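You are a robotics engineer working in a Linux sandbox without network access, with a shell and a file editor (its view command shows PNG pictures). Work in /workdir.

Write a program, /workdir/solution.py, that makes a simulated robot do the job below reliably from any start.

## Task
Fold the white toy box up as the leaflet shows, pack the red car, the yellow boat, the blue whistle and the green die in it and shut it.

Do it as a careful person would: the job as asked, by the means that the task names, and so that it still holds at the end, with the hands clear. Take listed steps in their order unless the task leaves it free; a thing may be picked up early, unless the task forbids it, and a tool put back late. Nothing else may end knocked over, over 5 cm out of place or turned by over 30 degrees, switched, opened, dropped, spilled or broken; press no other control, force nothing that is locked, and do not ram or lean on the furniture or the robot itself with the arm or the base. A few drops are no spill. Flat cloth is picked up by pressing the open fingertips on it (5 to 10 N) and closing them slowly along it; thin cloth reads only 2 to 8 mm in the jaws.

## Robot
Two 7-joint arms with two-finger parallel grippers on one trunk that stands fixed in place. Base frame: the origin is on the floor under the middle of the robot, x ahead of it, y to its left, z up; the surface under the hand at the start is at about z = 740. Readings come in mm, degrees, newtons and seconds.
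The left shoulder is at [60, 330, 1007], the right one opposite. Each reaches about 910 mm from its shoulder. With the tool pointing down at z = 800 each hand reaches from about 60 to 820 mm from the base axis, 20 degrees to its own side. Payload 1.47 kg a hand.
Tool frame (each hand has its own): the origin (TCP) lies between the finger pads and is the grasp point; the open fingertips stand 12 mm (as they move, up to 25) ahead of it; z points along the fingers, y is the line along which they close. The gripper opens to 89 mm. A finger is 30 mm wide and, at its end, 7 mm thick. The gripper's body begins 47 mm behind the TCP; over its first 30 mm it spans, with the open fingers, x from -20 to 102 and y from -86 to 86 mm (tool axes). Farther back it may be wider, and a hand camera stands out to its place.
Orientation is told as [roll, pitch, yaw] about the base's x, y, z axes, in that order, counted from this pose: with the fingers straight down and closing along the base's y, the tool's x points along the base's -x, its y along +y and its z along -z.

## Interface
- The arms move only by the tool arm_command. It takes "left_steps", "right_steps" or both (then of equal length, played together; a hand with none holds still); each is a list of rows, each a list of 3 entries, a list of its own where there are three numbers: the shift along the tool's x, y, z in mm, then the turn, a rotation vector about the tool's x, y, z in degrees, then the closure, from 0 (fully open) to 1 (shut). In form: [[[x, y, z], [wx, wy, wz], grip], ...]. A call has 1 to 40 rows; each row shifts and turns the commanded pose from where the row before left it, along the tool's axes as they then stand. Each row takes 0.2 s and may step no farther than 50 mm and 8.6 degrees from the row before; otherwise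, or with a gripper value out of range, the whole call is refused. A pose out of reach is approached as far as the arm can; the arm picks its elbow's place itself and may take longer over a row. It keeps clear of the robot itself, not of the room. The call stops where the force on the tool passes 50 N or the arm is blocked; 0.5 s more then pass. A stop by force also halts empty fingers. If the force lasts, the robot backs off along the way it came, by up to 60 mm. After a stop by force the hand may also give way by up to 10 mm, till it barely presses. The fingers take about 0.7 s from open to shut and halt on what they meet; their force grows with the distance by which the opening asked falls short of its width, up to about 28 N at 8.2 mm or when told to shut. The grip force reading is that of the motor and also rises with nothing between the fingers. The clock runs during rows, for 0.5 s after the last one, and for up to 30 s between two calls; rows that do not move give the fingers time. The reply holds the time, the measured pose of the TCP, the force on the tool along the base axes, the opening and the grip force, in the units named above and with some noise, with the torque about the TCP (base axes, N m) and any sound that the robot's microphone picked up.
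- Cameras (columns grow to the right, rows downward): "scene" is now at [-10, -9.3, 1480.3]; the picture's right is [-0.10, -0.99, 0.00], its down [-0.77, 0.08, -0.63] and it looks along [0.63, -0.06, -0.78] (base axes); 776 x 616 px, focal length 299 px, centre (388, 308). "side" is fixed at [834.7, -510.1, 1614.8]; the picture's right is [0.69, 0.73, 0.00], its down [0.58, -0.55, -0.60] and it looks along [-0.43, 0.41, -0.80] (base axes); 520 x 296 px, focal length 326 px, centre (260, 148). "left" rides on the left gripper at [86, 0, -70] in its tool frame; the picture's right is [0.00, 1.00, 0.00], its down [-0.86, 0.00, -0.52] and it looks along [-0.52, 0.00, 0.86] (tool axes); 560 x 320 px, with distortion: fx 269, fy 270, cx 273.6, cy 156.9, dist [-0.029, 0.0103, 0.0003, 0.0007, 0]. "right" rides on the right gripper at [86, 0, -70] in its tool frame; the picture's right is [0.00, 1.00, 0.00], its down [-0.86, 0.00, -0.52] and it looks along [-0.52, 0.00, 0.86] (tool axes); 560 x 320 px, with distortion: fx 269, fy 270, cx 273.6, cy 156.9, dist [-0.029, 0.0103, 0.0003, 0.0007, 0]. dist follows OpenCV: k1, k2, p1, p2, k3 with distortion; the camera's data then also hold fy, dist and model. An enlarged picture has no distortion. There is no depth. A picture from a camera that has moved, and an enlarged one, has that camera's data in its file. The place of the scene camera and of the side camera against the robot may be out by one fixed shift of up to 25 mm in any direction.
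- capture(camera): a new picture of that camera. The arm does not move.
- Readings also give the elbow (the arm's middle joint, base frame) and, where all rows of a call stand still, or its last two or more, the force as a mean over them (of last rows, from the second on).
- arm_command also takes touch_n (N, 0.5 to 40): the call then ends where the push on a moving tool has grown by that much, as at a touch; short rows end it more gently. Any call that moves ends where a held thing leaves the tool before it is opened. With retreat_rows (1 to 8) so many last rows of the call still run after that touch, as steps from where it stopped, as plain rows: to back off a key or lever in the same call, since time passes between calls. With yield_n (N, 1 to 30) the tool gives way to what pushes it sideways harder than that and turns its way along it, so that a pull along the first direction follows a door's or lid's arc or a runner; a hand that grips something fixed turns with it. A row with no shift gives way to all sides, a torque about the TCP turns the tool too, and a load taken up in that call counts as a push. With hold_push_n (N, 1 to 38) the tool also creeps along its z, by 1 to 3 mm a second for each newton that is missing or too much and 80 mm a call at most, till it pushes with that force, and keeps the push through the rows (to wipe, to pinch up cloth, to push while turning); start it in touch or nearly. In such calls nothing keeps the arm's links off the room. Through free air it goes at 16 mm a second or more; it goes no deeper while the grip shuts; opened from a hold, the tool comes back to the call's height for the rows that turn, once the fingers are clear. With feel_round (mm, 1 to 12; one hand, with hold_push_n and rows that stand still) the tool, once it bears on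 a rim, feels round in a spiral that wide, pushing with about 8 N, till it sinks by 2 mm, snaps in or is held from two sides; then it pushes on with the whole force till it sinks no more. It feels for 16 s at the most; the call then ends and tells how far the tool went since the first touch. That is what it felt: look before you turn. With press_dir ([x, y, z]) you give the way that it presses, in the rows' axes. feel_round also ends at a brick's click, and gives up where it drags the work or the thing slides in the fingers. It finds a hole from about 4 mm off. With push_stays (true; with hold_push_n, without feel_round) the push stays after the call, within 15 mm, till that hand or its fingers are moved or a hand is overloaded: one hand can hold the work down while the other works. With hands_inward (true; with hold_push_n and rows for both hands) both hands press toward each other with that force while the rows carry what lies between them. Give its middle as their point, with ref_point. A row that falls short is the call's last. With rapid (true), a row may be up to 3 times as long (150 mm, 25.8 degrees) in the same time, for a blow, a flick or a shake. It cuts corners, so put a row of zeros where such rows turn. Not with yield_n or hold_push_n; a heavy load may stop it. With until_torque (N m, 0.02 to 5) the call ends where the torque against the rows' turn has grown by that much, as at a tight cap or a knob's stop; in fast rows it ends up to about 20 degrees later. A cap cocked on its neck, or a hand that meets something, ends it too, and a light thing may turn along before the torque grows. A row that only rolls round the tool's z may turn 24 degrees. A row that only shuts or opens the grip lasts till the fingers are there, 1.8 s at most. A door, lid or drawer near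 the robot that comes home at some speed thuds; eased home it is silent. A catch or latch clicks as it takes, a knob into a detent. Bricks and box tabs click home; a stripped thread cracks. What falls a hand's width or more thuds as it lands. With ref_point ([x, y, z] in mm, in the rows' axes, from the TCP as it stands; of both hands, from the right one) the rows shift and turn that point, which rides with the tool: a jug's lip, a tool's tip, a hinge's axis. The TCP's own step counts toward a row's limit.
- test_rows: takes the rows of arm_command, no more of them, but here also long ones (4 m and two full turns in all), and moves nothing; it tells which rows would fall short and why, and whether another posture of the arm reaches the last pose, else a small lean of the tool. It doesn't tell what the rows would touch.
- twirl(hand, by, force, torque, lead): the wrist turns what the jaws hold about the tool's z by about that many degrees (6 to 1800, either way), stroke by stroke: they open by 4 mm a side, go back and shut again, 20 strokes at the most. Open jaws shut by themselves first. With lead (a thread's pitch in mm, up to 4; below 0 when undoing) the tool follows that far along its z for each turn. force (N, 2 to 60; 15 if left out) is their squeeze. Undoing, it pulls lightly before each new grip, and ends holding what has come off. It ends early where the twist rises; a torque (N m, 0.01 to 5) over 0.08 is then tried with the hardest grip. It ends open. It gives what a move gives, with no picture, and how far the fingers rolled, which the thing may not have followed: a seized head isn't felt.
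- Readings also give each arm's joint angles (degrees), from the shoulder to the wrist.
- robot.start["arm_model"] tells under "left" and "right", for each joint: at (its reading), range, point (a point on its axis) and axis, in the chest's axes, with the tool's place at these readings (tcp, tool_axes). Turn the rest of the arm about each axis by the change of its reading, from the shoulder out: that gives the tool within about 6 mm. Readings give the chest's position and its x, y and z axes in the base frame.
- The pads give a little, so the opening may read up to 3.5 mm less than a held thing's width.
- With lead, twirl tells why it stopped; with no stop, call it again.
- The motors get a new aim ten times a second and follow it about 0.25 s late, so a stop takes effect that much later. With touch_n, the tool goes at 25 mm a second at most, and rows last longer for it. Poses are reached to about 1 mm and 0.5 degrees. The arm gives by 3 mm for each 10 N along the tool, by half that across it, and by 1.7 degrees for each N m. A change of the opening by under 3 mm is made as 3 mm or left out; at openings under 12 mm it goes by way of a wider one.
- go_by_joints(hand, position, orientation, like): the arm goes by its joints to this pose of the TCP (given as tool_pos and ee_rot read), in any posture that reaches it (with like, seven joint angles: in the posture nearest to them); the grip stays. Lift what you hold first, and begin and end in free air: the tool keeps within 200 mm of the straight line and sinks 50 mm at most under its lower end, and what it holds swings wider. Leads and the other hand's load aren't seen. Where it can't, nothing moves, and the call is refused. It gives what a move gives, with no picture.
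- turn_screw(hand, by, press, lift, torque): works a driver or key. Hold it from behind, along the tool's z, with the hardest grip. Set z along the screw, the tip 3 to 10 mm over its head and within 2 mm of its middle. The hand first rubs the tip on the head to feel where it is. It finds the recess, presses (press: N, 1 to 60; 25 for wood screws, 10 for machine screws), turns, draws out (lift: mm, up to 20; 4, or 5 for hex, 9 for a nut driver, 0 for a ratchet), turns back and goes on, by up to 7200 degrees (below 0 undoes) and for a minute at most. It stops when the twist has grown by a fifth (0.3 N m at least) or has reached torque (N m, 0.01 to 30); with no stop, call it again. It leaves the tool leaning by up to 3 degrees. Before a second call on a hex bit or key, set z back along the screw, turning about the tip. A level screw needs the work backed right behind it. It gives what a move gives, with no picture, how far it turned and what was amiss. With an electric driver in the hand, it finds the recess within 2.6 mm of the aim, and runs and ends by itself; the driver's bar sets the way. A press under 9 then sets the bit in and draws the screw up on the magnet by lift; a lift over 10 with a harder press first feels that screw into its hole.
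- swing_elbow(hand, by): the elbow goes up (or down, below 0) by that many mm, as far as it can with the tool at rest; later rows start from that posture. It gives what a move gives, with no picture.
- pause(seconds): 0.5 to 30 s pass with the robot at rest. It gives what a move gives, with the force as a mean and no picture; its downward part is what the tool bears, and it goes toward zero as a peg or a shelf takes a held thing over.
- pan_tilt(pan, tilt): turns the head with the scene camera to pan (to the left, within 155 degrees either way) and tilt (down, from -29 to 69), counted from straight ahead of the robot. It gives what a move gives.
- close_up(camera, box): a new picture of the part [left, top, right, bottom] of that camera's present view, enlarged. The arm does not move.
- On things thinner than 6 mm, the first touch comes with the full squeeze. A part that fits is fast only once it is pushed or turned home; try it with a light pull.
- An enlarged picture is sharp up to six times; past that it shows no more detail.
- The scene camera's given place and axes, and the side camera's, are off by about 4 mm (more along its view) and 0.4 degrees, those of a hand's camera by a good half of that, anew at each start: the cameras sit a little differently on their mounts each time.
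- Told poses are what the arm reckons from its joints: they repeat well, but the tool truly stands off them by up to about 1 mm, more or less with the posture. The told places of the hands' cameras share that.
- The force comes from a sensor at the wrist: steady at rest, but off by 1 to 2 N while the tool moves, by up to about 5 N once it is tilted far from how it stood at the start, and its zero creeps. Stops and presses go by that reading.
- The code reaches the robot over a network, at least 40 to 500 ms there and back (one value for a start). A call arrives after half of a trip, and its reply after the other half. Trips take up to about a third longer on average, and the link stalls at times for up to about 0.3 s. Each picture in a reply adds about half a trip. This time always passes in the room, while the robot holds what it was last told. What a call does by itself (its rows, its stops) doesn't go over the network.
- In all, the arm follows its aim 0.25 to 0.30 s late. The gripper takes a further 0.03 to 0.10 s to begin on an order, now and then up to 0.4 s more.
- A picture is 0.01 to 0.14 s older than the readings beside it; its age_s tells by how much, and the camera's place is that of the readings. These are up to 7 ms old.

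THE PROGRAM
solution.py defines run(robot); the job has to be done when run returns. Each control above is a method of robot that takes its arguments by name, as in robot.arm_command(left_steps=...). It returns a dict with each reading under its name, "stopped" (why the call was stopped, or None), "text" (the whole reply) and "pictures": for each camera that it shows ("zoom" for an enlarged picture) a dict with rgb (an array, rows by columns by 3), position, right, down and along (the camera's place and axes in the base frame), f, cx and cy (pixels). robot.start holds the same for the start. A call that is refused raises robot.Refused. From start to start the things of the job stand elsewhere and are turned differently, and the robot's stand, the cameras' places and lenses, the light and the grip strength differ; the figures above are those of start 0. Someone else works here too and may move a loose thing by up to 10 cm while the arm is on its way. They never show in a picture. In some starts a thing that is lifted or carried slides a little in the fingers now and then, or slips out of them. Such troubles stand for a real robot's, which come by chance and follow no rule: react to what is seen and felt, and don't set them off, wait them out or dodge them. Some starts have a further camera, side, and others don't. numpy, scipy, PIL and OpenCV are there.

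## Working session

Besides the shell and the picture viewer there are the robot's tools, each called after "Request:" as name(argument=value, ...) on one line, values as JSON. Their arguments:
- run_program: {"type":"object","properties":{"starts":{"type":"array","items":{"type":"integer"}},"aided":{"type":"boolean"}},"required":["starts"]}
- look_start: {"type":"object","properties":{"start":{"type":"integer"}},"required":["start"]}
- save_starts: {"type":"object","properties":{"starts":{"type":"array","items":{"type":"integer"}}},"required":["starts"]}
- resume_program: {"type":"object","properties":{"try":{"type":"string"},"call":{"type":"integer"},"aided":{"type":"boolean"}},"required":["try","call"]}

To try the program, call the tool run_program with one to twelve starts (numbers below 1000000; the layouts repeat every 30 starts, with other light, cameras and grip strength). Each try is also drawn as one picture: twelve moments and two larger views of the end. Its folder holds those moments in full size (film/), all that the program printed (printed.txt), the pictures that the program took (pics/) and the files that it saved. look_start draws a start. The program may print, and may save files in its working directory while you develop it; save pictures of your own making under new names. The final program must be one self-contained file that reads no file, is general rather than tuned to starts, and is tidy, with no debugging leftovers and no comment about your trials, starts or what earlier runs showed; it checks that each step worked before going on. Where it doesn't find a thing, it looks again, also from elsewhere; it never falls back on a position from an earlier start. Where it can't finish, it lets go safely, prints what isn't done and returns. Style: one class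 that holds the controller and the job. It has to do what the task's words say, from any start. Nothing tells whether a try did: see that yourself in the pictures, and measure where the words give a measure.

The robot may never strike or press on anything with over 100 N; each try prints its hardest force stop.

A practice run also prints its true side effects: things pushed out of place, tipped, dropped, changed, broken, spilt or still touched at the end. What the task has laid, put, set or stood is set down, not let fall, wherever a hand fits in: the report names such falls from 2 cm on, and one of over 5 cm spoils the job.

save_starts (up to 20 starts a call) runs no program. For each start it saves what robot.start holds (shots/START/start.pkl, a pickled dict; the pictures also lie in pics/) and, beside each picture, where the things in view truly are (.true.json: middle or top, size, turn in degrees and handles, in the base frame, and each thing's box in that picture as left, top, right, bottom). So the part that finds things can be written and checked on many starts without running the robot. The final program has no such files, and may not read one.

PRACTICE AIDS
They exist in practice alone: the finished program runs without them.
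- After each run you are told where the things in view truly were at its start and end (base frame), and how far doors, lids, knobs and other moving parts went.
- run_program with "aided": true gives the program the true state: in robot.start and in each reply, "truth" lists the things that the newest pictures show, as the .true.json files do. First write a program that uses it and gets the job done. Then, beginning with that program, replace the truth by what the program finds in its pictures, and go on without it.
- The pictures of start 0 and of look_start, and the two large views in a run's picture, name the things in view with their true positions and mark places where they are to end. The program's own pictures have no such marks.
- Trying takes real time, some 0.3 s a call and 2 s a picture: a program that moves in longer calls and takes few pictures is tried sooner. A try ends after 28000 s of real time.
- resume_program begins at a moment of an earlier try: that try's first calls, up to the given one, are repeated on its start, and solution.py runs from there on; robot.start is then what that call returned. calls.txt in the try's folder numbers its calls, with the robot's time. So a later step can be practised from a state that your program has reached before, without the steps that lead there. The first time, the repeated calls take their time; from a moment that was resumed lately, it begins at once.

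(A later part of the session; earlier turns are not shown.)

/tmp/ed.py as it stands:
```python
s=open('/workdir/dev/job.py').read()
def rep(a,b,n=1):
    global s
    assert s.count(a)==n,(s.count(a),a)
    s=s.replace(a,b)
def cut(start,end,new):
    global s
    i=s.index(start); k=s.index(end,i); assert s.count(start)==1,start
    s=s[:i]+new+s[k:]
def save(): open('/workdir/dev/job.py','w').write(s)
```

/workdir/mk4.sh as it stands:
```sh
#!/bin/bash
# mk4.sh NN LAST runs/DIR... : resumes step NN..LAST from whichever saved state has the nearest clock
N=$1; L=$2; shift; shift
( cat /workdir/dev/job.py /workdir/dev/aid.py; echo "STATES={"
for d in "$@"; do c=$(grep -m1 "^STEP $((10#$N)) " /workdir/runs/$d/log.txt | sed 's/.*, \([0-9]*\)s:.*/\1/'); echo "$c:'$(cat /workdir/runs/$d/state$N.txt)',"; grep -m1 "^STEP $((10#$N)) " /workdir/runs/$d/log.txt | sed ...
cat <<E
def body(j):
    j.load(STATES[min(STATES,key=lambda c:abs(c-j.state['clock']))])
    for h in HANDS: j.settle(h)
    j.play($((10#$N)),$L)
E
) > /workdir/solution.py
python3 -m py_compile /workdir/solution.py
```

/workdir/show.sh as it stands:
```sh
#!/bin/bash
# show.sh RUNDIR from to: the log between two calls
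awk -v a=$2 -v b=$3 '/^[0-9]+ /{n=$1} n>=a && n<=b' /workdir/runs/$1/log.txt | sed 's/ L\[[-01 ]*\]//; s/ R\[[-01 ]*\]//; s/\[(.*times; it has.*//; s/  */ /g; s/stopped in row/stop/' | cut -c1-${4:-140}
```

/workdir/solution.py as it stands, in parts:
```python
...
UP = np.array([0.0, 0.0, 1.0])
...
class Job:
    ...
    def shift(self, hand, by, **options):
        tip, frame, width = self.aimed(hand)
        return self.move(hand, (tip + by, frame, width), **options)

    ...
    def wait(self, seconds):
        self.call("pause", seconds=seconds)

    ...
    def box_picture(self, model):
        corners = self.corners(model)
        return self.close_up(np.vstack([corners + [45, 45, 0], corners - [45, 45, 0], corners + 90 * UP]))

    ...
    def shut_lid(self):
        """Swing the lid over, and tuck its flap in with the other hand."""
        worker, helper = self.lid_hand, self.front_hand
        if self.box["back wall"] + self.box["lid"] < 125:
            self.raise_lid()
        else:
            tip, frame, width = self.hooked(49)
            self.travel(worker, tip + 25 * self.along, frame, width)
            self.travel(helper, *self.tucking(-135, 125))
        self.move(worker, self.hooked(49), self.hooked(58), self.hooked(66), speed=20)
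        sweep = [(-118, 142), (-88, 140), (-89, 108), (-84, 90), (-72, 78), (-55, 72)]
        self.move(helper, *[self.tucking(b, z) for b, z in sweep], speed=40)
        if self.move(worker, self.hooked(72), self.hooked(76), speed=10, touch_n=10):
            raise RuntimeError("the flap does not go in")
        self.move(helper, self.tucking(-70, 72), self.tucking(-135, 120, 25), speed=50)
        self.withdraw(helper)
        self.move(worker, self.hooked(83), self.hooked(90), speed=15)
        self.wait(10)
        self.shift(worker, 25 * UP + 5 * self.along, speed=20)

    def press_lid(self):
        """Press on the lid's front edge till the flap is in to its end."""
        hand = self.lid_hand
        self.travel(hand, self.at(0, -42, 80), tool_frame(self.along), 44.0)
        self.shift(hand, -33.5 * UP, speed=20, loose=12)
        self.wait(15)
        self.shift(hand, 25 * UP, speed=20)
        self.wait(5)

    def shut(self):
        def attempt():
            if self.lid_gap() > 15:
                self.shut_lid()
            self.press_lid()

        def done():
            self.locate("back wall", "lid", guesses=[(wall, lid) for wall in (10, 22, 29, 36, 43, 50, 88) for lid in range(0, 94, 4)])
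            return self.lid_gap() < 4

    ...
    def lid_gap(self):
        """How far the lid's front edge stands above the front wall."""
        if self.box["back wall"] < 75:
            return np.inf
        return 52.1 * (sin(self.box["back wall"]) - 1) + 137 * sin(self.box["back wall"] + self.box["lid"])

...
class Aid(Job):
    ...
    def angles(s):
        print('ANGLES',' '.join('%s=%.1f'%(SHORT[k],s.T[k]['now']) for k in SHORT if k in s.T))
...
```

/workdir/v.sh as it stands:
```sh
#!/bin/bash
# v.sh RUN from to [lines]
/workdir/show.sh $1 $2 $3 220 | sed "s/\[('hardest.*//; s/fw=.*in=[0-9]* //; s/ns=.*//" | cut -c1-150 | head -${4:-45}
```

```bash
cd /workdir; d=$(ls -d runs/* | tail -1); sed "s/\[('hardest.*//" $d/log.txt | cut -c1-170 | head -70
```

```text
STEP 16 at call 0, 770s: shut the lid
1 770s close_up L[-1  0  0] R[1 0 1] flap=82 Rw=92 top=88 Rfe=90 Lw=92 fw=90 in=91 Lfe=90 Rs=90 box[516  47 741] 179/0  [('4.37 times; it has an f, cx and cy of it', '')]
  SEE 1 scene 0.93 [516.9  48.2 269.4] err[0.9 1.2 0.4] fw=89 top=89 in=90 bw=35 flap=82 ns=92 nfe=90 nbe=87 nw=94 fs=90 ffe=90 fbe=88 fw_=91
2 779s go_by_joints l[  0.4 -77.8 234.1] w32.1 e316 L[0 1 1] R[0 0 0] Ls=89 Lbe=87 Rbe=87   
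3 781s l[  0.1 -78.6  55.7] w0.0 e296 L[0 0 1] R[0 0 1] bw=36   
4 783s l[  0.4 -78.5  50.6] w0.0 e296 L[-1  0 10] R[0 0 0]    
5 783s l[  0.3 -78.5  50.5] w0.0 e296 L[-1  0 14] R[1 0 1]    
6 785s go_by_joints r[  0.1 308.  233.9] w38.1 e328 L[-1  1 13] R[ 0 -1  0]    
7 787s r[  1.3 307.9  32.3] w65.9 e328 L[-1  1 14] R[0 0 0]    
8 793s r[ 0.2 51.1 70.7] w65.9 e299 L[-1  2 14] R[ 0 -2  0] lid=48 Lbe=90 Rbe=90 bw=90 box[516  47 742] 179/1  
9 794s l[  0.2 -78.1  70.8] w0.0 e298 L[0 0 1] R[ 0 -2  0] lid=46 box[516  49 741] 179/0  
10 796s l[   0.5 -147.3  117. ] w0.0 e328 L[-1  0  1] R[ 0 -2  1]    
11 799s r[-0.  45.2 61.7] w66.4 e270 L[0 0 1] R[ 0 -1  1] lid=64 box[517  54 741] 179/0  
12 804s l[  0.4 -67.7  63.2] w0.0 e308 L[0 1 1] R[ 0 -1  0] flap=120 lid=66 bw=89   
13 805s r[ 0.5 42.8 57.8] w66.4 e251 L[0 1 1] R[ 0 -2  4] flap=138 lid=74 bw=90   
14 808s l[   0.  -148.7  114. ] w0.0 e321 L[0 0 0] R[ 0 -1  1] flap=98 lid=76   
15 810s l[  -0.2 -148.4  234.1] w0.0 e327 L[0 0 0] R[ 0 -1  1]    
16 812s go_by_joints l[-119.5 -264.7  280.2] w0.0 e336 L[0 0 1] R[ 0 -1  1]  box[518  55 741] 179/0  
17 814s r[ 0.3 40.1 48.1] w65.9 e219 L[0 0 1] R[0 0 1] flap=88 lid=92 box[518  56 741] 179/0  
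18 824s pause L[0 0 1] R[ 0 -1  1]    
19 826s r[-0.  45.2 72.6] w65.9 e228 L[0 0 1] R[0 0 0] bw=88   
20 829s r[ -0.3  45.3 233.5] w65.9 e257 L[0 0 0] R[0 0 1]    
21 831s go_by_joints r[  0.1 -41.8 233.8] w65.9 e198 L[0 0 1] R[1 0 1]    
22 833s r[ -0.2 -42.3  79.5] w44.0 e182 L[0 1 0] R[0 0 1]    
23 836s r[  0.1 -42.7  50.2] w44.3 e176 L[0 0 1] R[-1 -1  6] flap=86 lid=94   
24 851s pause L[0 1 1] R[-1  0  5]  box[519  56 741] 179/0  
25 853s r[  0.  -42.2  71.3] w44.0 e180 L[-1  1  0] R[0 0 0]    
26 859s pause L[0 1 1] R[0 0 0]    
27 861s r[ -0.1 -42.1 234.4] w44.0 e197 L[-1  0  0] R[0 0 1]    
28 864s go_by_joints r[-113.1  363.3  279.5] w44.0 e334 L[-1  0  0] R[0 0 1]    
  SEE 29 scene 0.98 [519.1  57.  269.2] err[0.1 1.  0.2] fw=89 top=89 in=90 bw=87 lid=93 flap=82 ns=92 nfe=90 nbe=87 nw=94 fs=90 ffe=90 fbe=88 fw_=91
The box is folded, packed and shut.
ANGLES Rs=90.0 Ls=89.4 fw=89.5 top=88.3 in=90.9 bw=87.7 lid=94.4 flap=85.5 Lw=91.8 Rw=91.7 Lfe=89.6 Rfe=89.6 Lbe=89.5 Rbe=89.6
```

```bash
cd /workdir && python3 - <<'EOF'
exec(open('/tmp/ed.py').read())
rep('(-72, 78), (-55, 72)]','(-72, 78), (-59, 72)]')
rep('''            if self.lid_gap() > 15:
                self.shut_lid()
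            self.press_lid()
''','''            if self.lid_gap() > 15:
                self.shut_lid()
            else:
                self.press_lid()
''')
rep('return self.lid_gap() < 4','return self.lid_gap() < 2.5')
rep('self.shift(hand, -33.5 * UP, speed=20, loose=12)','self.shift(hand, -32 * UP, speed=20, loose=12)')
rep('''        self.wait(10)
        self.shift(worker, 25 * UP + 5 * self.along, speed=20)
''','''        self.wait(15)
        self.shift(worker, 25 * UP + 5 * self.along, speed=20)
''')
save()
EOF
./mk4.sh 16 16 073_start16 073_start18 073_start47 073_start43 2>/dev/null; cat >> solution.py <<'EOF'
    j.angles()
    for _ in range(2):
        j.wait(30); j.box_picture(j.box); print('lid',j.T['lid']['now'],j.T['back wall']['now'],j.T['lid']['centre'])
EOF
```

```text
(no output)
```

Request:
resume_program(try="073_start47", call=501, aided=true)

```text
start 47: the program ran to its end; ended at 1580 s after 244 calls; force stops 0; side effects: none; picture: runs/076_start47/film.png
truly, at the start (base frame, mm): white toy box middle [554.0, -29.0, 741.0], turned 10.0 degrees; red car middle [594.0, 323.0, 749.0], turned 152.0 degrees; white toy box inside top [554.0, -28.0, 742.0], turned 10.0 degrees; yellow boat middle [559.0, -297.0, 750.0], turned -81.0 degrees; blue whistle middle [484.0, -306.0, 748.0], turned 146.0 degrees; green die middle [680.0, 380.0, 750.0], turned -37.0 degrees; white toy box left front ear middle [462.0, -146.0, 741.0], turned to -0.0 degrees (shut 90.0, open 0.0); white toy box inner wall middle [582.0, -181.0, 741.0], turned to -0.0 degrees (shut 90.0, open 0.0); white toy box wall top middle [577.0, -153.0, 741.0], turned to -0.0 degrees (shut 90.0, open 0.0); white toy box front wall middle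 [572.0, -125.0, 741.0], turned to -0.0 degrees (shut 90.0, open 0.0); white toy box left side middle [444.0, -49.0, 741.0], turned to 0.0 degrees (shut 90.0, open 0.0); white toy box right front ear middle [682.0, -106.0, 741.0], turned to -0.0 degrees (shut 90.0, open 0.0); white toy box left lid wing middle [419.0, 146.0, 741.0], turned to 0.0 degrees (shut 90.0, open 0.0); white toy box left back ear middle [427.0, 47.0, 741.0], turned to 0.0 degrees (shut 90.0, open 0.0); white toy box lid middle [520.0, 161.0, 741.0], turned to 0.0 degrees (shut 90.0, open 0.0); white toy box right side middle [665.0, -9.0, 741.0], turned to -0.0 degrees (shut 90.0, open 0.0)
truly, at the end (base frame, mm): white toy box middle [526.0, -16.0, 741.0], turned -4.0 degrees; red car middle [552.0, -41.0, 751.0], turned -91.0 degrees; white toy box inside top [526.0, -15.0, 742.0], turned -4.0 degrees; yellow boat middle [492.0, -37.0, 752.0], turned -82.0 degrees; blue whistle middle [558.0, 22.0, 750.0], turned 87.0 degrees; green die middle [477.0, -1.0, 752.0], turned 18.0 degrees; white toy box left lid wing middle [457.0, 181.0, 771.0], turned to 91.1 degrees (shut 90.0, open 0.0); white toy box lid flap middle [544.0, 265.0, 756.0], turned to -17.8 degrees (shut 90.0, open 0.0); white toy box lid middle [539.0, 175.0, 751.0], turned to 7.8 degrees (shut 90.0, open 0.0); white toy box wall top middle [522.0, -86.0, 793.0], turned to 89.3 degrees (shut 90.0, open 0.0); white toy box left front ear middle [465.0, -83.0, 767.0], turned to 89.6 degrees (shut 90.0, open 0.0); white toy box right lid wing middle [620.0, 171.0, 771.0], turned to 92.0 degrees (shut 90.0, open 0.0); white toy box front wall middle [522.0, -89.0, 767.0], turned to 89.5 degrees (shut 90.0, open 0.0); white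 toy box inner wall middle [522.0, -83.0, 767.0], turned to 89.9 degrees (shut 90.0, open 0.0); white toy box left back ear middle [473.0, 56.0, 767.0], turned to 90.8 degrees (shut 90.0, open 0.0); white toy box right front ear middle [579.0, -90.0, 767.0], turned to 89.6 degrees (shut 90.0, open 0.0)
truly, parts that move: white toy box left front ear turns from 90 (shut) to 0 (open) degrees: -0 at the start, -23.6 to 151.5 on the way, 89.6 at the end; white toy box inner wall turns from 90 (shut) to 0 (open) degrees: -0 at the start, -0.1 to 129.3 on the way, 89.9 at the end; white toy box wall top turns from 90 (shut) to 0 (open) degrees: -0 at the start, -0 to 90.7 on the way, 89.3 at the end; white toy box front wall turns from 90 (shut) to 0 (open) degrees: -0 at the start, -0.1 to 91 on the way, 89.5 at the end; white toy box left side turns from 90 (shut) to 0 (open) degrees: 0 at the start, -0.2 to 147.5 on the way, 90.3 at the end; white toy box right front ear turns from 90 (shut) to 0 (open) degrees: -0 at the start, -18.1 to 151.2 on the way, 89.6 at the end; white toy box left lid wing turns from 90 (shut) to 0 (open) degrees: 0 at the start, -0.1 to 154.2 on the way, 91.1 at the end; white toy box left back ear turns from 90 (shut) to 0 (open) degrees: 0 at the start, -23.6 to 151.7 on the way, 90.8 at the end
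lid 7.8 0.1 [539.0, 175.0, 751.0]
ANGLES Rs=89.9 Ls=90.3 fw=89.5 top=89.3 in=89.9 bw=0.1 lid=7.8 flap=-17.8 Lw=91.1 Rw=92.0 Lfe=89.6 Rfe=89.6 Lbe=90.8 Rbe=90.8
```

Request:
resume_program(try="073_start43", call=486, aided=true)

```text
start 43: the program ran to its end; ended at 1042 s after 51 calls; force stops 0; side effects: none; picture: runs/077_start43/film.png
truly, at the start (base frame, mm): white toy box middle [416.0, -34.0, 741.0], turned -160.0 degrees; red car middle [420.0, 374.0, 749.0], turned -160.0 degrees; white toy box inside top [416.0, -35.0, 742.0], turned -160.0 degrees; yellow boat middle [664.0, -239.0, 750.0], turned -44.0 degrees; blue whistle middle [324.0, -376.0, 748.0], turned -75.0 degrees; green die middle [499.0, 242.0, 750.0], turned -19.0 degrees; leaflet middle [706.0, 38.0, 873.0], turned -93.0 degrees; white toy box back wall middle [450.0, -127.0, 741.0], turned to -0.0 degrees (shut 90.0, open 0.0); white toy box left front ear middle [487.0, 97.0, 741.0], turned to -0.0 degrees (shut 90.0, open 0.0); white toy box lid middle [482.0, -215.0, 741.0], turned to 0.0 degrees (shut 90.0, open 0.0); white toy box right back ear middle [345.0, -164.0, 741.0], turned to 0.0 degrees (shut 90.0, open 0.0); white toy box right lid wing middle [387.0, -254.0, 741.0], turned to 0.0 degrees (shut 90.0, open 0.0); white toy box left back ear middle [554.0, -88.0, 741.0], turned to 0.0 degrees (shut 90.0, open 0.0); white toy box left lid wing middle [580.0, -183.0, 741.0], turned to 0.0 degrees (shut 90.0, open 0.0); white toy box right side middle [311.0, -73.0, 741.0], turned to -0.0 degrees (shut 90.0, open 0.0); white toy box lid flap middle [513.0, -300.0, 741.0], turned to 0.0 degrees (shut 90.0, open 0.0)
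truly, at the end (base frame, mm): white toy box middle [382.0, 57.0, 741.0], turned -180.0 degrees; red car middle [413.0, 82.0, 751.0], turned -90.0 degrees; white toy box inside top [382.0, 56.0, 742.0], turned -180.0 degrees; yellow boat middle [351.0, 82.0, 752.0], turned -90.0 degrees; blue whistle middle [409.0, 23.0, 750.0], turned -121.0 degrees; green die middle [352.0, 21.0, 752.0], turned 0.0 degrees; white toy box wall top middle [382.0, 127.0, 793.0], turned to 89.3 degrees (shut 90.0, open 0.0); white toy box front wall middle [382.0, 130.0, 767.0], turned to 89.5 degrees (shut 90.0, open 0.0); white toy box inner wall middle [382.0, 124.0, 767.0], turned to 89.9 degrees (shut 90.0, open 0.0); white toy box left front ear middle [439.0, 127.0, 767.0], turned to 89.6 degrees (shut 90.0, open 0.0); white toy box lid flap middle [382.0, 121.0, 765.0], turned to 85.4 degrees (shut 90.0, open 0.0); white toy box right front ear middle [325.0, 127.0, 767.0], turned to 89.6 degrees (shut 90.0, open 0.0); white axle pin middle [401.0, -540.0, 759.0], turned 180.0 degrees; white axle pin middle [353.0, -540.0, 759.0], turned 0.0 degrees; white axle pin middle [449.0, -540.0, 759.0], turned 180.0 degrees; white toy box lid middle [382.0, 52.0, 790.0], turned to 94.5 degrees (shut 90.0, open 0.0)
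truly, parts that move: white toy box back wall turns from 90 (shut) to 0 (open) degrees: -0 at the start, -1 to 90.5 on the way, 87.8 at the end; white toy box left front ear turns from 90 (shut) to 0 (open) degrees: -0 at the start, -22.2 to 152.9 on the way, 89.6 at the end; white toy box lid turns from 90 (shut) to 0 (open) degrees: 0 at the start, -0.7 to 94.8 on the way, 94.5 at the end; white toy box right back ear turns from 90 (shut) to 0 (open) degrees: 0 at the start, -27.7 to 152.3 on the way, 89.5 at the end; white toy box right lid wing turns from 90 (shut) to 0 (open) degrees: 0 at the start, 0 to 153.2 on the way, 90.5 at the end; white toy box left back ear turns from 90 (shut) to 0 (open) degrees: 0 at the start, -22.2 to 153.5 on the way, 89.5 at the end; white toy box left lid wing turns from 90 (shut) to 0 (open) degrees: 0 at the start, 0 to 152.7 on the way, 90.3 at the end; white toy box right side turns from 90 (shut) to 0 (open) degrees: -0 at the start, -0 to 149.4 on the way, 90.2 at the end
lid 94.5 87.8 [382.0, 52.0, 790.0]
ANGLES Rs=90.2 Ls=89.6 fw=89.5 top=89.3 in=89.9 bw=87.8 lid=94.5 flap=85.4 Lw=90.3 Rw=90.5 Lfe=89.6 Rfe=89.6 Lbe=89.5 Rbe=89.5
```

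```bash
cd /workdir; for d in $(ls -d runs/* | tail -2); do sed "s/\[('hardest.*//" $d/log.txt | cut -c1-150 | head -45; done
```

```text
STEP 16 at call 0, 842s: shut the lid
1 842s close_up L[0 0 0] R[0 0 1] Lw=91 Rw=92 top=90 Lfe=90 Lbe=88 fw=90 bw=33 in=90 box[517  -3 741] -3/0  [('4.31 times; it has an f, cx and cy of i
  SEE 1 scene 0.76 [516.9  -4.9  87. ] err[-0.1 -1.9  0. ] fw=90 top=89 in=90 bw=33 flap=83 ns=92 nfe=90 nbe=87 nw=94 fs=90 ffe=90 fbe=86 fw_=92
  SEE 1 scene 0.76 [516.9  -4.9  87. ] err[-0.1 -1.9  0. ] fw=90 top=89 in=90 bw=33 flap=83 ns=92 nfe=90 nbe=87 nw=94 fs=90 ffe=90 fbe=86 fw_=92
  SEE 1 scene 0.76 [516.9  -4.9  87. ] err[-0.1 -1.9  0. ] fw=90 top=89 in=90 bw=33 flap=83 ns=92 nfe=90 nbe=87 nw=94 fs=90 ffe=90 fbe=86 fw_=92
  SEE 3 scene 0.75 [516.9  -4.9  87. ] err[-0.1 -1.9  0. ] fw=90 top=89 in=90 bw=32 flap=83 ns=92 nfe=90 nbe=87 nw=94 fs=90 ffe=90 fbe=86 fw_=92
  SEE 3 scene 0.75 [516.9  -4.9  87. ] err[-0.1 -1.9  0. ] fw=90 top=89 in=90 bw=33 flap=83 ns=92 nfe=90 nbe=87 nw=94 fs=90 ffe=90 fbe=86 fw_=92
  SEE 3 scene 0.75 [516.9  -4.9  87. ] err[-0.1 -1.9 -0. ] fw=90 top=89 in=90 bw=32 flap=83 ns=92 nfe=90 nbe=87 nw=94 fs=90 ffe=90 fbe=86 fw_=92
  SEE 5 scene 0.75 [516.9  -4.9  87. ] err[-0.1 -1.9 -0. ] fw=90 top=89 in=90 bw=32 flap=83 ns=92 nfe=90 nbe=87 nw=94 fs=90 ffe=90 fbe=86 fw_=92
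  SEE 5 scene 0.75 [516.9  -4.9  87. ] err[-0.1 -1.9  0. ] fw=90 top=89 in=90 bw=32 flap=83 ns=92 nfe=90 nbe=87 nw=94 fs=90 ffe=90 fbe=86 fw_=92
  SEE 5 scene 0.75 [516.9  -4.9  87. ] err[-0.1 -1.9 -0. ] fw=90 top=89 in=90 bw=32 flap=83 ns=92 nfe=90 nbe=87 nw=94 fs=90 ffe=90 fbe=86 fw_=92
6 874s go_by_joints r[ -0.4 -77.9 226. ] w35.6 e311 L[-1  0  0] R[0 0 0] Rfe=90 Ls=90 Rs=90   
7 877s r[  0.4 -78.5  55.6] w0.0 e301 L[-1  0  0] R[0 0 1] Rbe=87   
8 878s r[  0.7 -78.8  50.5] w0.0 e301 L[-1  0  0] R[-1  0 10]    
9 879s r[  0.7 -78.8  50.4] w0.0 e301 L[-1  0  0] R[-2  0 16]    
10 880s go_by_joints l[  0.3 308.2 225.8] w32.0 e330 L[ 0 -1  0] R[-2  0 16]    
11 883s l[ -0.8 307.8  31.8] w66.0 e332 L[-1 -1  0] R[-1 -1 15] lid=-4 fw=90 box[518  -4 741] -3/0  
12 888s l[ 2.4 63.7 75.6] w78.4 e304 L[-4 13 13] R[ 2 -6 14] flap=-107 Lw=109 lid=120 Rw=108 bw=-0 box[520  -9 741] -3/0  
Trying again: the left hand did not get there: 10 mm short
13 890s l[-0.  57.2 76.6] w82.4 e305 L[-6  6 11] R[ 1 -6 14] flap=-89 lid=125 Rw=109 Lfe=91 bw=4 Rfe=91   
14 892s l[ 0.2 84.5 99.9] w77.2 e315 L[-1  0  0] R[0 0 2] flap=-72 Lw=106 lid=102 Rw=106 Lfe=90 bw=8 Rfe=90 box[520  -8 741] -3/0 stopped in row 3 (le
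15 892s l[  1.3 105.3 118.6] w77.2 e318 L[-1  0  0] R[0 0 1] flap=-54 Lw=91 lid=82 Rw=92 fw=90 bw=18 box[521  -7 741] -3/0  
16 894s r[  3.9 -82.9  65.2] w0.0 e303 L[-1 -1  0] R[0 0 1]    
17 895s l[  1.6 105.  226.5] w77.2 e321 L[-1  0  0] R[0 0 0] flap=-42 lid=66   
18 897s go_by_joints l[-134.   312.1  279.3] w77.2 e334 L[-1 -1  0] R[0 0 0] Lbe=91 Rbe=91   
19 899s r[  3.9 -82.8 226. ] w0.0 e311 L[-1 -1  0] R[0 0 0]    
20 901s go_by_joints r[-100.8 -315.   280.2] w0.0 e336 L[-1 -1  0] R[0 0 1] lid=65   
  SEE 21 scene 0.85 [520.2  -8.4  86.6] err[-0.8 -1.4 -0.4] fw=90 top=89 in=90 bw=17 lid=67 flap=83 ns=92 nfe=90 nbe=87 nw=94 fs=90 ffe=90 fbe=86 fw_=
22 907s go_by_joints r[  0.  -77.9 247. ] w0.0 e312 L[-1 -1  0] R[0 0 1]    
23 910s r[  0.  -78.5  56.3] w0.0 e298 L[-1 -1  0] R[0 0 1]    
24 911s r[  0.6 -79.1  50.3] w0.0 e298 L[-1 -1  0] R[-1  0 10]    
25 912s r[  0.6 -78.7  50.3] w0.0 e298 L[-1 -1  0] R[-1  0 15]    
26 913s go_by_joints l[ -0.4 190.  246.5] w77.2 e332 L[-1  0  0] R[-2  0 15]    
27 916s l[  8.9 204.   65.4] w68.4 e370 L[-1  9 12] R[ 0 -3  4] flap=-40 lid=52 Lfe=91 fw=90 Rfe=91 box[524 -19 741] -4/0 stopped in row 9 (left hand)
Trying again: the left hand did not get there: stopped in row 9 (left hand): the arm was blocked (forearm on something outside); the commanded pose is
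28 916s l[  9.2 203.9  65.7] w67.2 e370 L[-3  4  5] R[-2 -4  6] flap=-39   [('the left forearm leant on something, up ', ''), ('hardest press of base,
29 918s l[  7.8 205.2  68.8] w69.2 e369 L[-1  0  0] R[0 0 2] flap=-42 Lfe=90 fw=90 Rfe=90 box[525 -17 741] -4/0 stopped in row 2 (left hand): the arm 
While letting go: the left hand did not get there: stopped in row 2 (left hand): the arm was blocked (forearm on something outside); the commanded pos
30 919s r[  4.2 -85.7  66.6] w0.0 e301 L[-1  0  0] R[0 0 1] lid=51   [('the left forearm leant on something, up ', ''), ('hardest press of base, trunk
31 920s l[  7.7 207.5 246.2] w69.2 e345 L[-1  0  0] R[0 0 1]    [('the left forearm leant on something, up ', ''), ('hardest press of base, trunk or a
32 922s go_by_joints l[-139.1  314.4  279.8] w69.2 e334 L[-1 -1  0] R[0 0 1] bw=8   
33 924s r[  3.8 -85.3 248.1] w0.0 e313 L[-1 -1  0] R[0 0 0]    
34 927s go_by_joints r[-101.8 -311.7  279.9] w0.0 e336 L[-1 -1  0] R[0 0 1]    
  SEE 35 scene 0.83 [524.1 -18.1  86.2] err[-0.9 -1.1  0.2] fw=90 top=89 in=90 bw=7 lid=52 flap=83 ns=92 nfe=90 nbe=87 nw=94 fs=90 ffe=90 fbe=86 fw_=9
36 933s go_by_joints r[  0.8 -78.2 236.7] w0.0 e312 L[-1 -1  0] R[0 0 1]    
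STEP 16 at call 0, 821s: shut the lid
1 821s close_up L[ 0 -1  1] R[ 0 -1  0] flap=82 Lw=90 Rw=91 top=90 fw=90 Lfe=90 in=90 Rfe=90 box[380  49 741] -180/0  [('3.67 times; it has an f, cx a
  SEE 1 scene 0.94 [380.9  49.2 270.3] err[0.9 0.2 0.3] fw=90 top=90 in=90 bw=35 flap=82 ns=92 nfe=90 nbe=87 nw=93 fs=90 ffe=90 fbe=86 fw_=90
2 830s go_by_joints l[  0.  -78.2 231. ] w32.0 e271 L[ 0 -1  1] R[ 0 -1  0] Ls=89 Rs=90 Lbe=86 Rbe=87   
3 833s l[ -1.  -78.   55.3] w0.0 e297 L[ 0 -1  1] R[ 0 -1  0] bw=35   
4 834s l[ -1.1 -79.1  50.8] w0.0 e299 L[-2  0  9] R[ 0 -1  0]    
5 835s l[ -1.  -79.   50.5] w0.0 e299 L[-3 -2 14] R[ 0 -1  0]    
6 836s go_by_joints r[  0.2 307.8 231.9] w35.5 e264 L[-3 -1 15] R[0 0 0]  box[381  49 741] -180/0  
7 839s r[ -1.1 307.6  31.6] w65.5 e313 L[-2 -2 14] R[ 0 -1  0]    
8 844s r[-0.5 51.3 69.4] w65.5 e303 L[-2  0 13] R[ 1 -1  0] lid=48 Lfe=91 Lbe=90 Rbe=90 bw=90 box[381  49 742] -180/1  
9 846s l[ -0.2 -78.2  71.3] w0.0 e293 L[ 0 -1  1] R[0 0 0] lid=47 Lfe=90 box[381  50 741] -180/0  
10 848s l[   0.5 -147.1  116.4] w0.0 e297 L[ 0 -1  1] R[ 0 -1  0]    
11 850s r[ 0.  44.8 61.8] w65.5 e291 L[ 0 -1  1] R[ 0 -1  1] lid=64 box[381  55 741] 180/0  
12 854s l[ -0.5 -70.9  62.8] w0.0 e306 L[-1  0  1] R[ 0 -1  0] flap=114 lid=66 bw=89 box[381  54 741] -180/0  
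13 856s r[ 1.  42.2 58. ] w66.0 e284 L[0 0 1] R[-1 -2  4] flap=128 lid=74 bw=90 box[382  55 741] -180/0  
14 859s l[   0.1 -148.4  113.8] w0.0 e285 L[ 0 -1  1] R[0 0 1] flap=98 lid=76   
15 860s l[   0.2 -148.6  230.9] w0.0 e266 L[ 0 -1  1] R[ 0 -1  0]  box[383  55 741] -180/0  
16 863s go_by_joints l[  20.1 -264.3  279.8] w0.0 e334 L[0 0 1] R[ 0 -1  1]    
17 864s r[ 0.4 40.7 48.4] w65.5 e267 L[0 0 1] R[ 0 -1  1] flap=88 lid=92 box[383  56 741] -180/0  
18 880s pause L[0 0 1] R[ 0 -1  0]    
19 882s r[ 0.  45.1 73.1] w65.5 e276 L[0 0 1] R[0 0 0] bw=88   
20 884s r[ -0.4  45.8 230.7] w65.5 e306 L[ 0 -1  1] R[ 0 -1  0]    
21 886s go_by_joints r[ 16.9 363.3 280.7] w65.5 e335 L[0 0 1] R[0 0 0]    
  SEE 22 scene 0.98 [382.3  56.7 270.4] err[-0.7  0.7  0.4] fw=90 top=90 in=90 bw=87 lid=92 flap=82 ns=92 nfe=90 nbe=87 nw=93 fs=90 ffe=90 fbe=86 fw_=
23 894s go_by_joints r[  0.1 -41.7 141. ] w65.5 e218 L[0 0 1] R[ 0 -1  0]    
24 896s r[  0.2 -42.   79.5] w43.5 e199 L[0 0 1] R[0 0 0]    
25 898s r[  0.4 -42.6  49.4] w43.5 e188 L[0 0 1] R[0 0 2] flap=85 lid=95   
26 914s pause L[0 0 1] R[0 0 3]    
27 916s r[ -0.  -42.3  72.6] w43.5 e197 L[0 0 1] R[0 0 0]    
28 922s pause L[0 0 1] R[0 0 0]    
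29 923s r[  0.2 -42.3 141.2] w43.5 e220 L[0 0 1] R[0 0 0]    
30 926s go_by_joints r[ 15.3 370.6 280.1] w43.5 e334 L[-1 -1  1] R[0 0 0]    
  SEE 31 scene 0.91 [383.   57.  270.3] err[0.  1.  0.3] fw=90 top=90 in=90 bw=88 lid=85 flap=82 ns=92 nfe=90 nbe=87 nw=93 fs=90 ffe=90 fbe=86 fw_=90
32 932s go_by_joints r[ -0.4  76.2 154. ] w43.5 e349 L[0 0 1] R[0 0 0]    
33 934s r[ 1.1 77.1 69.3] w65.5 e280 L[-1 -1  1] R[0 0 0]    
34 936s go_by_joints l[  -0.1 -147.7  153.8] w0.0 e285 L[ 0 -1  1] R[0 0 0]    
35 937s l[  -0.7 -147.   117.1] w0.0 e295 L[ 0 -1  1] R[0 0 0]    
36 940s r[ 0.7 46.8 61.5] w65.5 e260 L[ 0 -1  1] R[0 0 0]  box[382  57 741] -180/0  
37 945s l[  0.2 -70.6  64.1] w0.0 e307 L[ 0 -1  1] R[0 0 0]    
38 947s r[ 1.  44.  55.9] w65.5 e249 L[ 0 -1  1] R[0 0 0] flap=86 lid=94   
39 950s l[   0.2 -148.1  114.5] w0.0 e287 L[ 0 -1  1] R[0 0 0]    
40 951s l[  -0.3 -148.   155.1] w0.0 e274 L[ 0 -1  1] R[0 0 0]    
41 953s go_by_joints l[  17.8 -256.8  280.3] w0.0 e334 L[0 0 1] R[0 0 0]    
42 955s r[ 1.  42.3 48.1] w65.5 e223 L[0 0 1] R[0 0 0] lid=94   
43 971s pause L[ 0 -1  1] R[0 0 1]    
```

```bash
cd /workdir && ls -ld --time-style=full-iso runs/07[4-7]* solution.py dev/job.py | cut -c24-; for d in runs/076_start47 runs/077_start43; do ls -l --time-style=full-iso $d | sort -k7 | sed -n '2,3p;$p' | cut -c24-; done; uptime; sed "s/\[('hardest.*//" runs/077_start43/log.txt | cut -c1-150 | tail -n +46 | head -30
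```

```text
t  71704 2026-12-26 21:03:03.908525079 +0000 dev/job.py
t   4096 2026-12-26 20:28:33.399490299 +0000 runs/074_start42
t   4096 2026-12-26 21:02:30.195490299 +0000 runs/075_start16
t   4096 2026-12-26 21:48:22.927490299 +0000 runs/076_start47
t   4096 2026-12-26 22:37:13.779490299 +0000 runs/077_start43
t 177365 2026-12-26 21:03:04.063490299 +0000 solution.py
t   17342 1970-01-01 00:00:00.000000000 +0000 calls.txt
t 1182166 1970-01-01 00:00:00.000000000 +0000 film.png
t    4096 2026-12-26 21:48:22.879490299 +0000 film
t   12219 1970-01-01 00:00:00.000000000 +0000 calls.txt
t 1239952 1970-01-01 00:00:00.000000000 +0000 film.png
t    4096 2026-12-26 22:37:13.763490299 +0000 film
 22:37:47 up 14:55,  0 users,  load average: 0.00, 0.00, 0.00
44 973s r[ 0.4 47.2 73. ] w65.5 e243 L[0 0 1] R[0 0 0]    
45 974s r[  0.2  47.1 153.7] w65.5 e291 L[-1 -1  1] R[ 0 -1  0]    
46 976s go_by_joints r[ 14.7 371.1 280.4] w65.5 e334 L[-1 -1  1] R[ 0 -1  0]    
  SEE 47 scene 0.99 [382.3  57.8 270.3] err[0.3 0.8 0.3] fw=90 top=90 in=90 bw=86 lid=93 flap=82 ns=92 nfe=90 nbe=87 nw=93 fs=90 ffe=90 fbe=86 fw_=90
The box is folded, packed and shut.
ANGLES Rs=90.2 Ls=89.6 fw=89.5 top=89.3 in=89.9 bw=87.8 lid=94.5 flap=85.4 Lw=90.3 Rw=90.5 Lfe=89.6 Rfe=89.6 Lbe=89.5 Rbe=89.5
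48 1010s pause L[-1 -1  1] R[ 0 -1  0]    
lid 94.5 87.8 [382.0, 52.0, 790.0]
50 1041s pause L[-1 -1  0] R[0 0 0]    
lid 94.5 87.8 [382.0, 52.0, 790.0]
ANGLES Rs=90.2 Ls=89.6 fw=89.5 top=89.3 in=89.9 bw=87.8 lid=94.5 flap=85.4 Lw=90.3 Rw=90.5 Lfe=89.6 Rfe=89.6 Lbe=89.5 Rbe=89.5
```

```bash
cd /workdir && python3 - <<'EOF'
import cv2,numpy as np
a=[cv2.imread('/workdir/runs/077_start43/fit%03d.jpg'%n) for n in (22,31)]
b=[cv2.imread('/workdir/runs/076_start47/fit%03d.jpg'%n) for n in (1,21)]
cv2.imwrite('/tmp/a.png',np.vstack([np.hstack(a),np.hstack(b)]))
EOF
./v.sh 073_start47 262 325 70 | grep -v "^ TOY"
```

```text
262 440s r[ 20. -55.6 49.1] w37.6 e299 L[-4 0 35] R[-2 -1 6] Lfe=94 in=84 top=10 fw=91 Rfe=94 Rs=82 
263 441s r[ 20.2 -57.5 41.7] w37.6 e289 L[-4 1 36] R[-1 -1 5] Lfe=91 in=100 top=13 Ls=84 Rfe=91 Rs=84 
264 443s r[ 20.3 -56.1 37.4] w33.6 e278 L[-3 0 35] R[0 1 4] Lfe=90 in=107 fw=90 
265 444s r[ 20.8 -55.6 32.8] w34.0 e269 L[-3 0 35] R[0 2 6] in=112 top=15 Rfe=90 Rs=85 
266 444s r[ 21. -56.6 28.7] w30.8 e258 L[-3 0 34] in=114 top=22 Ls=85 
267 446s r[ 21.4 -58.9 20.5] w26.4 e256 L[-4 0 35] R[1 1 6] in=115 top=33 Ls=86 Rs=86 
268 447s l[ 0.8 46.7 3.5] w0.0 e250 L[-2 0 4] R[0 1 2] stop 1 (right hand): the held thing left the tool; the comma 
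269 448s l[-0.6 48.2 21.8] w0.0 e251 in=117 box[506 -49 741] 0/0 
270 450s l[ -0.2 47.8 155.1] w0.0 e280 
271 451s go_by_joints l[-107.7 363.3 279.8] w0.0 e334 in=118 top=32 
272 453s r[ 20.8 -63.6 15.9] w19.6 e257 R[1 1 2] in=125 top=35 Ls=87 Rs=87 box[506 -51 741] 0/0 
273 454s r[ 20.5 -68.4 16. ] w14.0 e259 in=126 top=41 box[506 -53 742] 0/0 
274 456s r[ 24.9 -68.9 32.4] w13.6 e89 bw=1 box[514 -54 745] 0/2 
275 458s r[ 26. -70.8 22.3] w13.6 e80 R[ 0 -1 4] top=43 bw=0 box[514 -55 741] 1/0 
276 462s r[ 25.6 -69.6 17.6] w6.4 e81 R[-2 -1 10] in=124 top=56 box[515 -50 742] 0/0 
277 466s r[ 25.9 -69.4 13.9] w6.8 e84 R[-9 -2 36] in=90 top=91 Ls=89 Rs=89 bw=-1 box[516 -50 742] 0/1 [('heard', 'click, click')]
278 468s r[ 26.2 -67.7 13.9] w22.4 e83 R[-5 0 30] Rfe=91 bw=-0 box[516 -50 741] 0/0 
279 469s r[ 25.5 -69.6 50.9] w22.4 e105 Rfe=90 box[515 -49 741] 0/0 
280 470s r[ 24.7 -69.2 127.1] w22.4 e175 
281 473s go_by_joints r[-102.3 -264.4 280.2] w22.4 e334 
 SEE 282 scene 0.96 [515.4 -50.4 90. ] err[ 0.4 -1.4 -0. ] 
STEP 6 at call 282, 473s: fold up the back wall and lid
 SEE 283 scene 0.96 [515.2 -50.4 90. ] err[ 0.2 -1.4 -0. ] 
 SEE 284 scene 0.96 [515.2 -50.5 90. ] err[ 0.2 -1.5 -0. ] 
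285 478s go_by_joints l[-86.6 -34.3 140.4] w0.0 e144 
286 480s l[-85.3 -32.2 78. ] w30.0 e137 
287 481s l[-85.1 -8.9 27.8] w30.0 e140 
288 483s l[-85.2 -8.9 27.9] w2.0 e140 box[516 -50 741] 0/0 
289 486s l[-85.2 40.6 81.2] w2.0 e280 Lbe=88 bw=49 Rbe=88 box[516 -25 797] -1/50 
290 488s l[-84.5 55.4 85.7] w0.0 e291 bw=14 box[515 5 741] -3/0 stop 2 (left hand): the held thing left the tool; the comman 
291 488s l[-86.3 54.1 85.6] w0.0 e291 
Trying again: the tray slipped out of the fingers
292 489s l[-86.1 53.9 85.3] w12.0 e291 
293 491s l[-86.9 88.8 134.1] w12.0 e309 lid=-1 
294 492s l[-85.6 88.9 139.3] w12.0 e310 
295 495s go_by_joints l[-115.3 364.3 280.1] w12.0 e334 
 SEE 296 scene 0.24 [512.2 -47.5 87.6] err[ -2.8 -52.5 0.6] 
 SEE 296 scene 0.40 [511.5 -43.1 87.4] err[ -3.5 -48.1 0.4] bw=5 lid=93 
 SEE 296 scene 0.41 [511.5 -43.3 87.1] err[ -3.5 -48.3 0.1] lid=100 
 SEE 298 scene 0.96 [514.5 3.5 87.1] err[-0.5 -1.5 0.1] bw=13 
299 505s go_by_joints l[-86.3 -33.9 139.5] w12.0 e186 
300 507s l[-85.3 -32.4 78.3] w30.0 e176 
301 508s l[-85.4 -9.8 28.5] w30.0 e175 
302 510s l[-85.4 -9.9 28.5] w2.0 e176 box[515 4 741] -3/0 
303 513s l[-85.8 39.9 81.6] w2.0 e296 bw=50 box[516 29 796] -3/50 
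304 514s l[-85.2 54.8 86.1] w2.0 e304 bw=60 box[517 39 803] -3/60 
305 516s l[-85.5 69.8 88. ] w2.0 e311 lid=0 bw=69 box[517 51 809] -3/70 
306 516s l[-85.8 84. 87.2] w2.0 e318 bw=79 box[518 62 812] -3/80 
307 518s l[-85.4 100.1 83. ] w2.0 e331 L[0 0 3] Lbe=90 bw=90 box[519 75 813] -3/91 
308 531s pause L[0 0 2] box[518 75 813] -3/91 
309 534s l[-86. 29.3 76.2] w2.0 e288 L[0 0 3] Lbe=88 bw=42 box[516 23 789] -3/41 
310 536s l[-86.1 28.6 75.2] w24.0 e287 bw=41 box[515 22 788] -3/40 
311 537s l[-86.1 47.1 133.2] w24.0 e307 
312 539s l[-85.8 48. 223.9] w24.0 e321 
313 541s go_by_joints l[-129.9 304.1 280. ] w24.0 e334 
 SEE 314 scene 0.91 [514. 2.9 87. ] tilt=41 
STEP 7 at call 314, 541s: fold the lid's flap
 SEE 315 scene 0.91 [514. 2.9 87. ] tilt=41 
316 546s go_by_joints r[ -0.1 164.7 219.1] w22.4 e202 
317 548s r[ 0.1 165.2 7.6] w0.0 e169 
318 550s r[ 0.7 165. 2. ] w0.0 e172 R[-7 -6 34] box[515 22 788] -3/41 
 SEE 319 scene 0.94 [514.1 2.9 87.1] tilt=41 
320 553s go_by_joints l[ -0.4 323.7 219.5] w24.0 e330 R[-6 -5 34] 
321 556s l[ -1. 326.3 3.1] w0.0 e331 R[-6 -5 34] 
322 557s l[ -1.1 326.1 0.4] w0.0 e331 L[-1 0 3] R[-6 -5 34] 
323 558s l[ -1. 325.1 0.4] w0.0 e330 L[-1 1 3] R[-6 -5 34] box[516 22 788] -3/41 
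324 560s l[ -1.4 322.5 0.3] w0.0 e330 L[-1 2 3] R[-6 -5 34] 
325 561s l[ -1.4 322.5 0.3] w0.0 e329 L[-1 4 4] R[-6 -5 34] 
```

View /tmp/a.png

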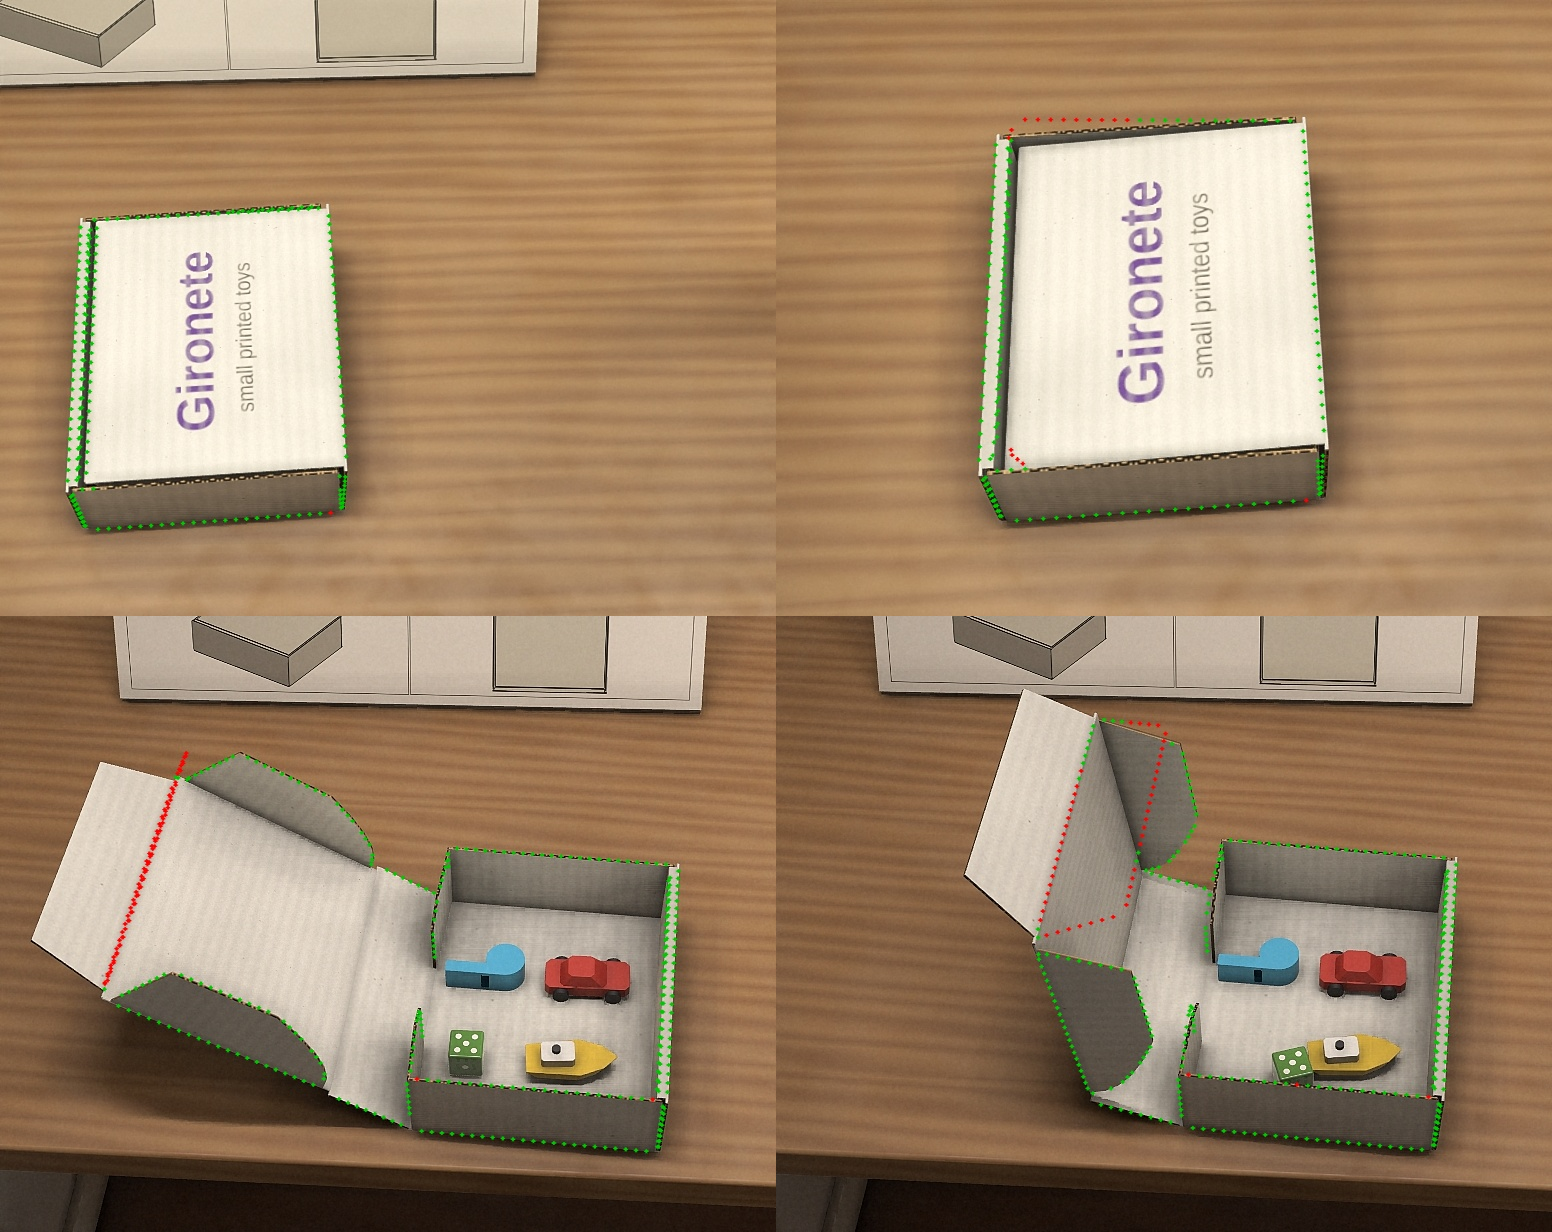

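```bash
cd /workdir && grep -n "flap=" runs/073_start47/log.txt | sed "s/\[('hardest.*//" | cut -c1-150 | sed -n '1,14p;$p'; ./v.sh 073_start47 325 345 30
```

```text
320:328 564s l[ -1.5 322.6   1.1] w0.0 e328 L[ 2 10  0] R[-6 -5 34] flap=1   
321:329 565s l[ -1.5 322.1   4.5] w0.0 e328 L[2 9 0] R[-6 -5 34] flap=5   
322:330 566s l[ -1.5 320.5  12.7] w0.0 e328 L[ 1 10  1] R[-6 -5 34] flap=16   
323:331 568s l[ -1.4 316.1  22.8] w0.0 e327 L[0 8 3] R[-6 -5 34] flap=32   
324:332 569s l[ -1.3 309.   31.2] w0.0 e326 L[0 5 4] R[-6 -5 34] flap=46   
325:333 571s l[ -1.1 267.8  37.5] w0.0 e317 L[-1  1  0] R[-6 -4 34] flap=107   
326:334 572s l[ -0.8 322.5  28.6] w0.0 e329 L[ 0 -1  0] R[-6 -5 34] flap=52   
327:335 575s l[ -0.2 252.5  23.6] w0.0 e312 L[0 0 1] R[-6 -4 34] flap=140   
329:337 586s l[ -0.6 320.3  15.2] w0.0 e328 L[ 0 -1  0] R[-6 -4 34] flap=83   
335:  SEE 343 scene 0.92 [514.    2.3  87. ]  tilt=40 fw=90 top=89 in=90 flap=83 ns=91 nfe=90 nbe=88 fs=90 ffe=90 fbe=88
337:  SEE 344 scene 0.92 [513.9   2.4  86.9]  tilt=40 fw=90 top=89 in=90 flap=83 ns=92 nfe=90 nbe=88 fs=90 ffe=90 fbe=88
341:  SEE 348 scene 0.94 [514.    2.4  87. ]  tilt=40 fw=90 top=89 in=90 flap=83 ns=90 nfe=90 nbe=89 fs=90 ffe=90 fbe=87
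367:  SEE 374 scene 0.90 [514.3   2.6  86.9]  tilt=40 fw=90 top=89 in=90 flap=83 ns=91 nfe=90 nbe=88 nw=93 fs=90 ffe=90 fbe=86
369:  SEE 375 scene 0.90 [514.1   2.6  86.9]  tilt=40 fw=90 top=89 in=90 flap=83 ns=91 nfe=90 nbe=88 nw=93 fs=90 ffe=90 fbe=86
512:ANGLES Rs=89.4 Ls=90.0 fw=89.5 top=89.6 in=89.6 bw=87.7 lid=92.8 flap=87.1 Lw=91.5 Rw=92.2 Lfe=89.6 Rfe=89.6 Lbe=89.5 Rbe=89.5
325 561s l[ -1.4 322.5 0.3] w0.0 e329 L[-1 4 4] R[-6 -5 34] 
326 562s l[ -1.5 322.4 0.4] w0.0 e329 L[1 8 3] R[-6 -5 34] 
327 563s l[ -1.5 322.4 0.4] w0.0 e328 L[ 0 10 3] R[-6 -5 34] 
328 564s l[ -1.5 322.6 1.1] w0.0 e328 L[ 2 10 0] R[-6 -5 34] flap=1 
329 565s l[ -1.5 322.1 4.5] w0.0 e328 L[2 9 0] R[-6 -5 34] flap=5 
330 566s l[ -1.5 320.5 12.7] w0.0 e328 R[-6 -5 34] flap=16 
331 568s l[ -1.4 316.1 22.8] w0.0 e327 L[0 8 3] R[-6 -5 34] flap=32 
332 569s l[ -1.3 309. 31.2] w0.0 e326 L[0 5 4] R[-6 -5 34] flap=46 
333 571s l[ -1.1 267.8 37.5] w0.0 e317 R[-6 -4 34] flap=107 
334 572s l[ -0.8 322.5 28.6] w0.0 e329 R[-6 -5 34] flap=52 
335 575s l[ -0.2 252.5 23.6] w0.0 e312 R[-6 -4 34] flap=140 
336 584s pause R[-6 -4 34] 
337 586s l[ -0.6 320.3 15.2] w0.0 e328 R[-6 -4 34] flap=83 
338 589s l[ -0. 321.1 218.8] w0.0 e329 R[-6 -4 33] 
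339 591s go_by_joints l[-129.8 305. 279.7] w0.0 e335 R[-5 -4 33] 
340 593s r[ 0.6 164.6 22.4] w0.0 e173 bw=40 box[515 21 787] -3/40 
341 595s r[ 0.2 165.4 220.4] w0.0 e206 
342 597s go_by_joints r[ -97.6 -322.6 279.8] w0.0 e335 
 SEE 343 scene 0.92 [514. 2.3 87. ] tilt=40 flap=83 
STEP 8 at call 343, 597s: fold the near wing
 SEE 344 scene 0.92 [513.9 2.4 86.9] tilt=40 flap=83 
345 602s go_by_joints r[ 45.2 167.2 218.4] w0.0 e192 
```

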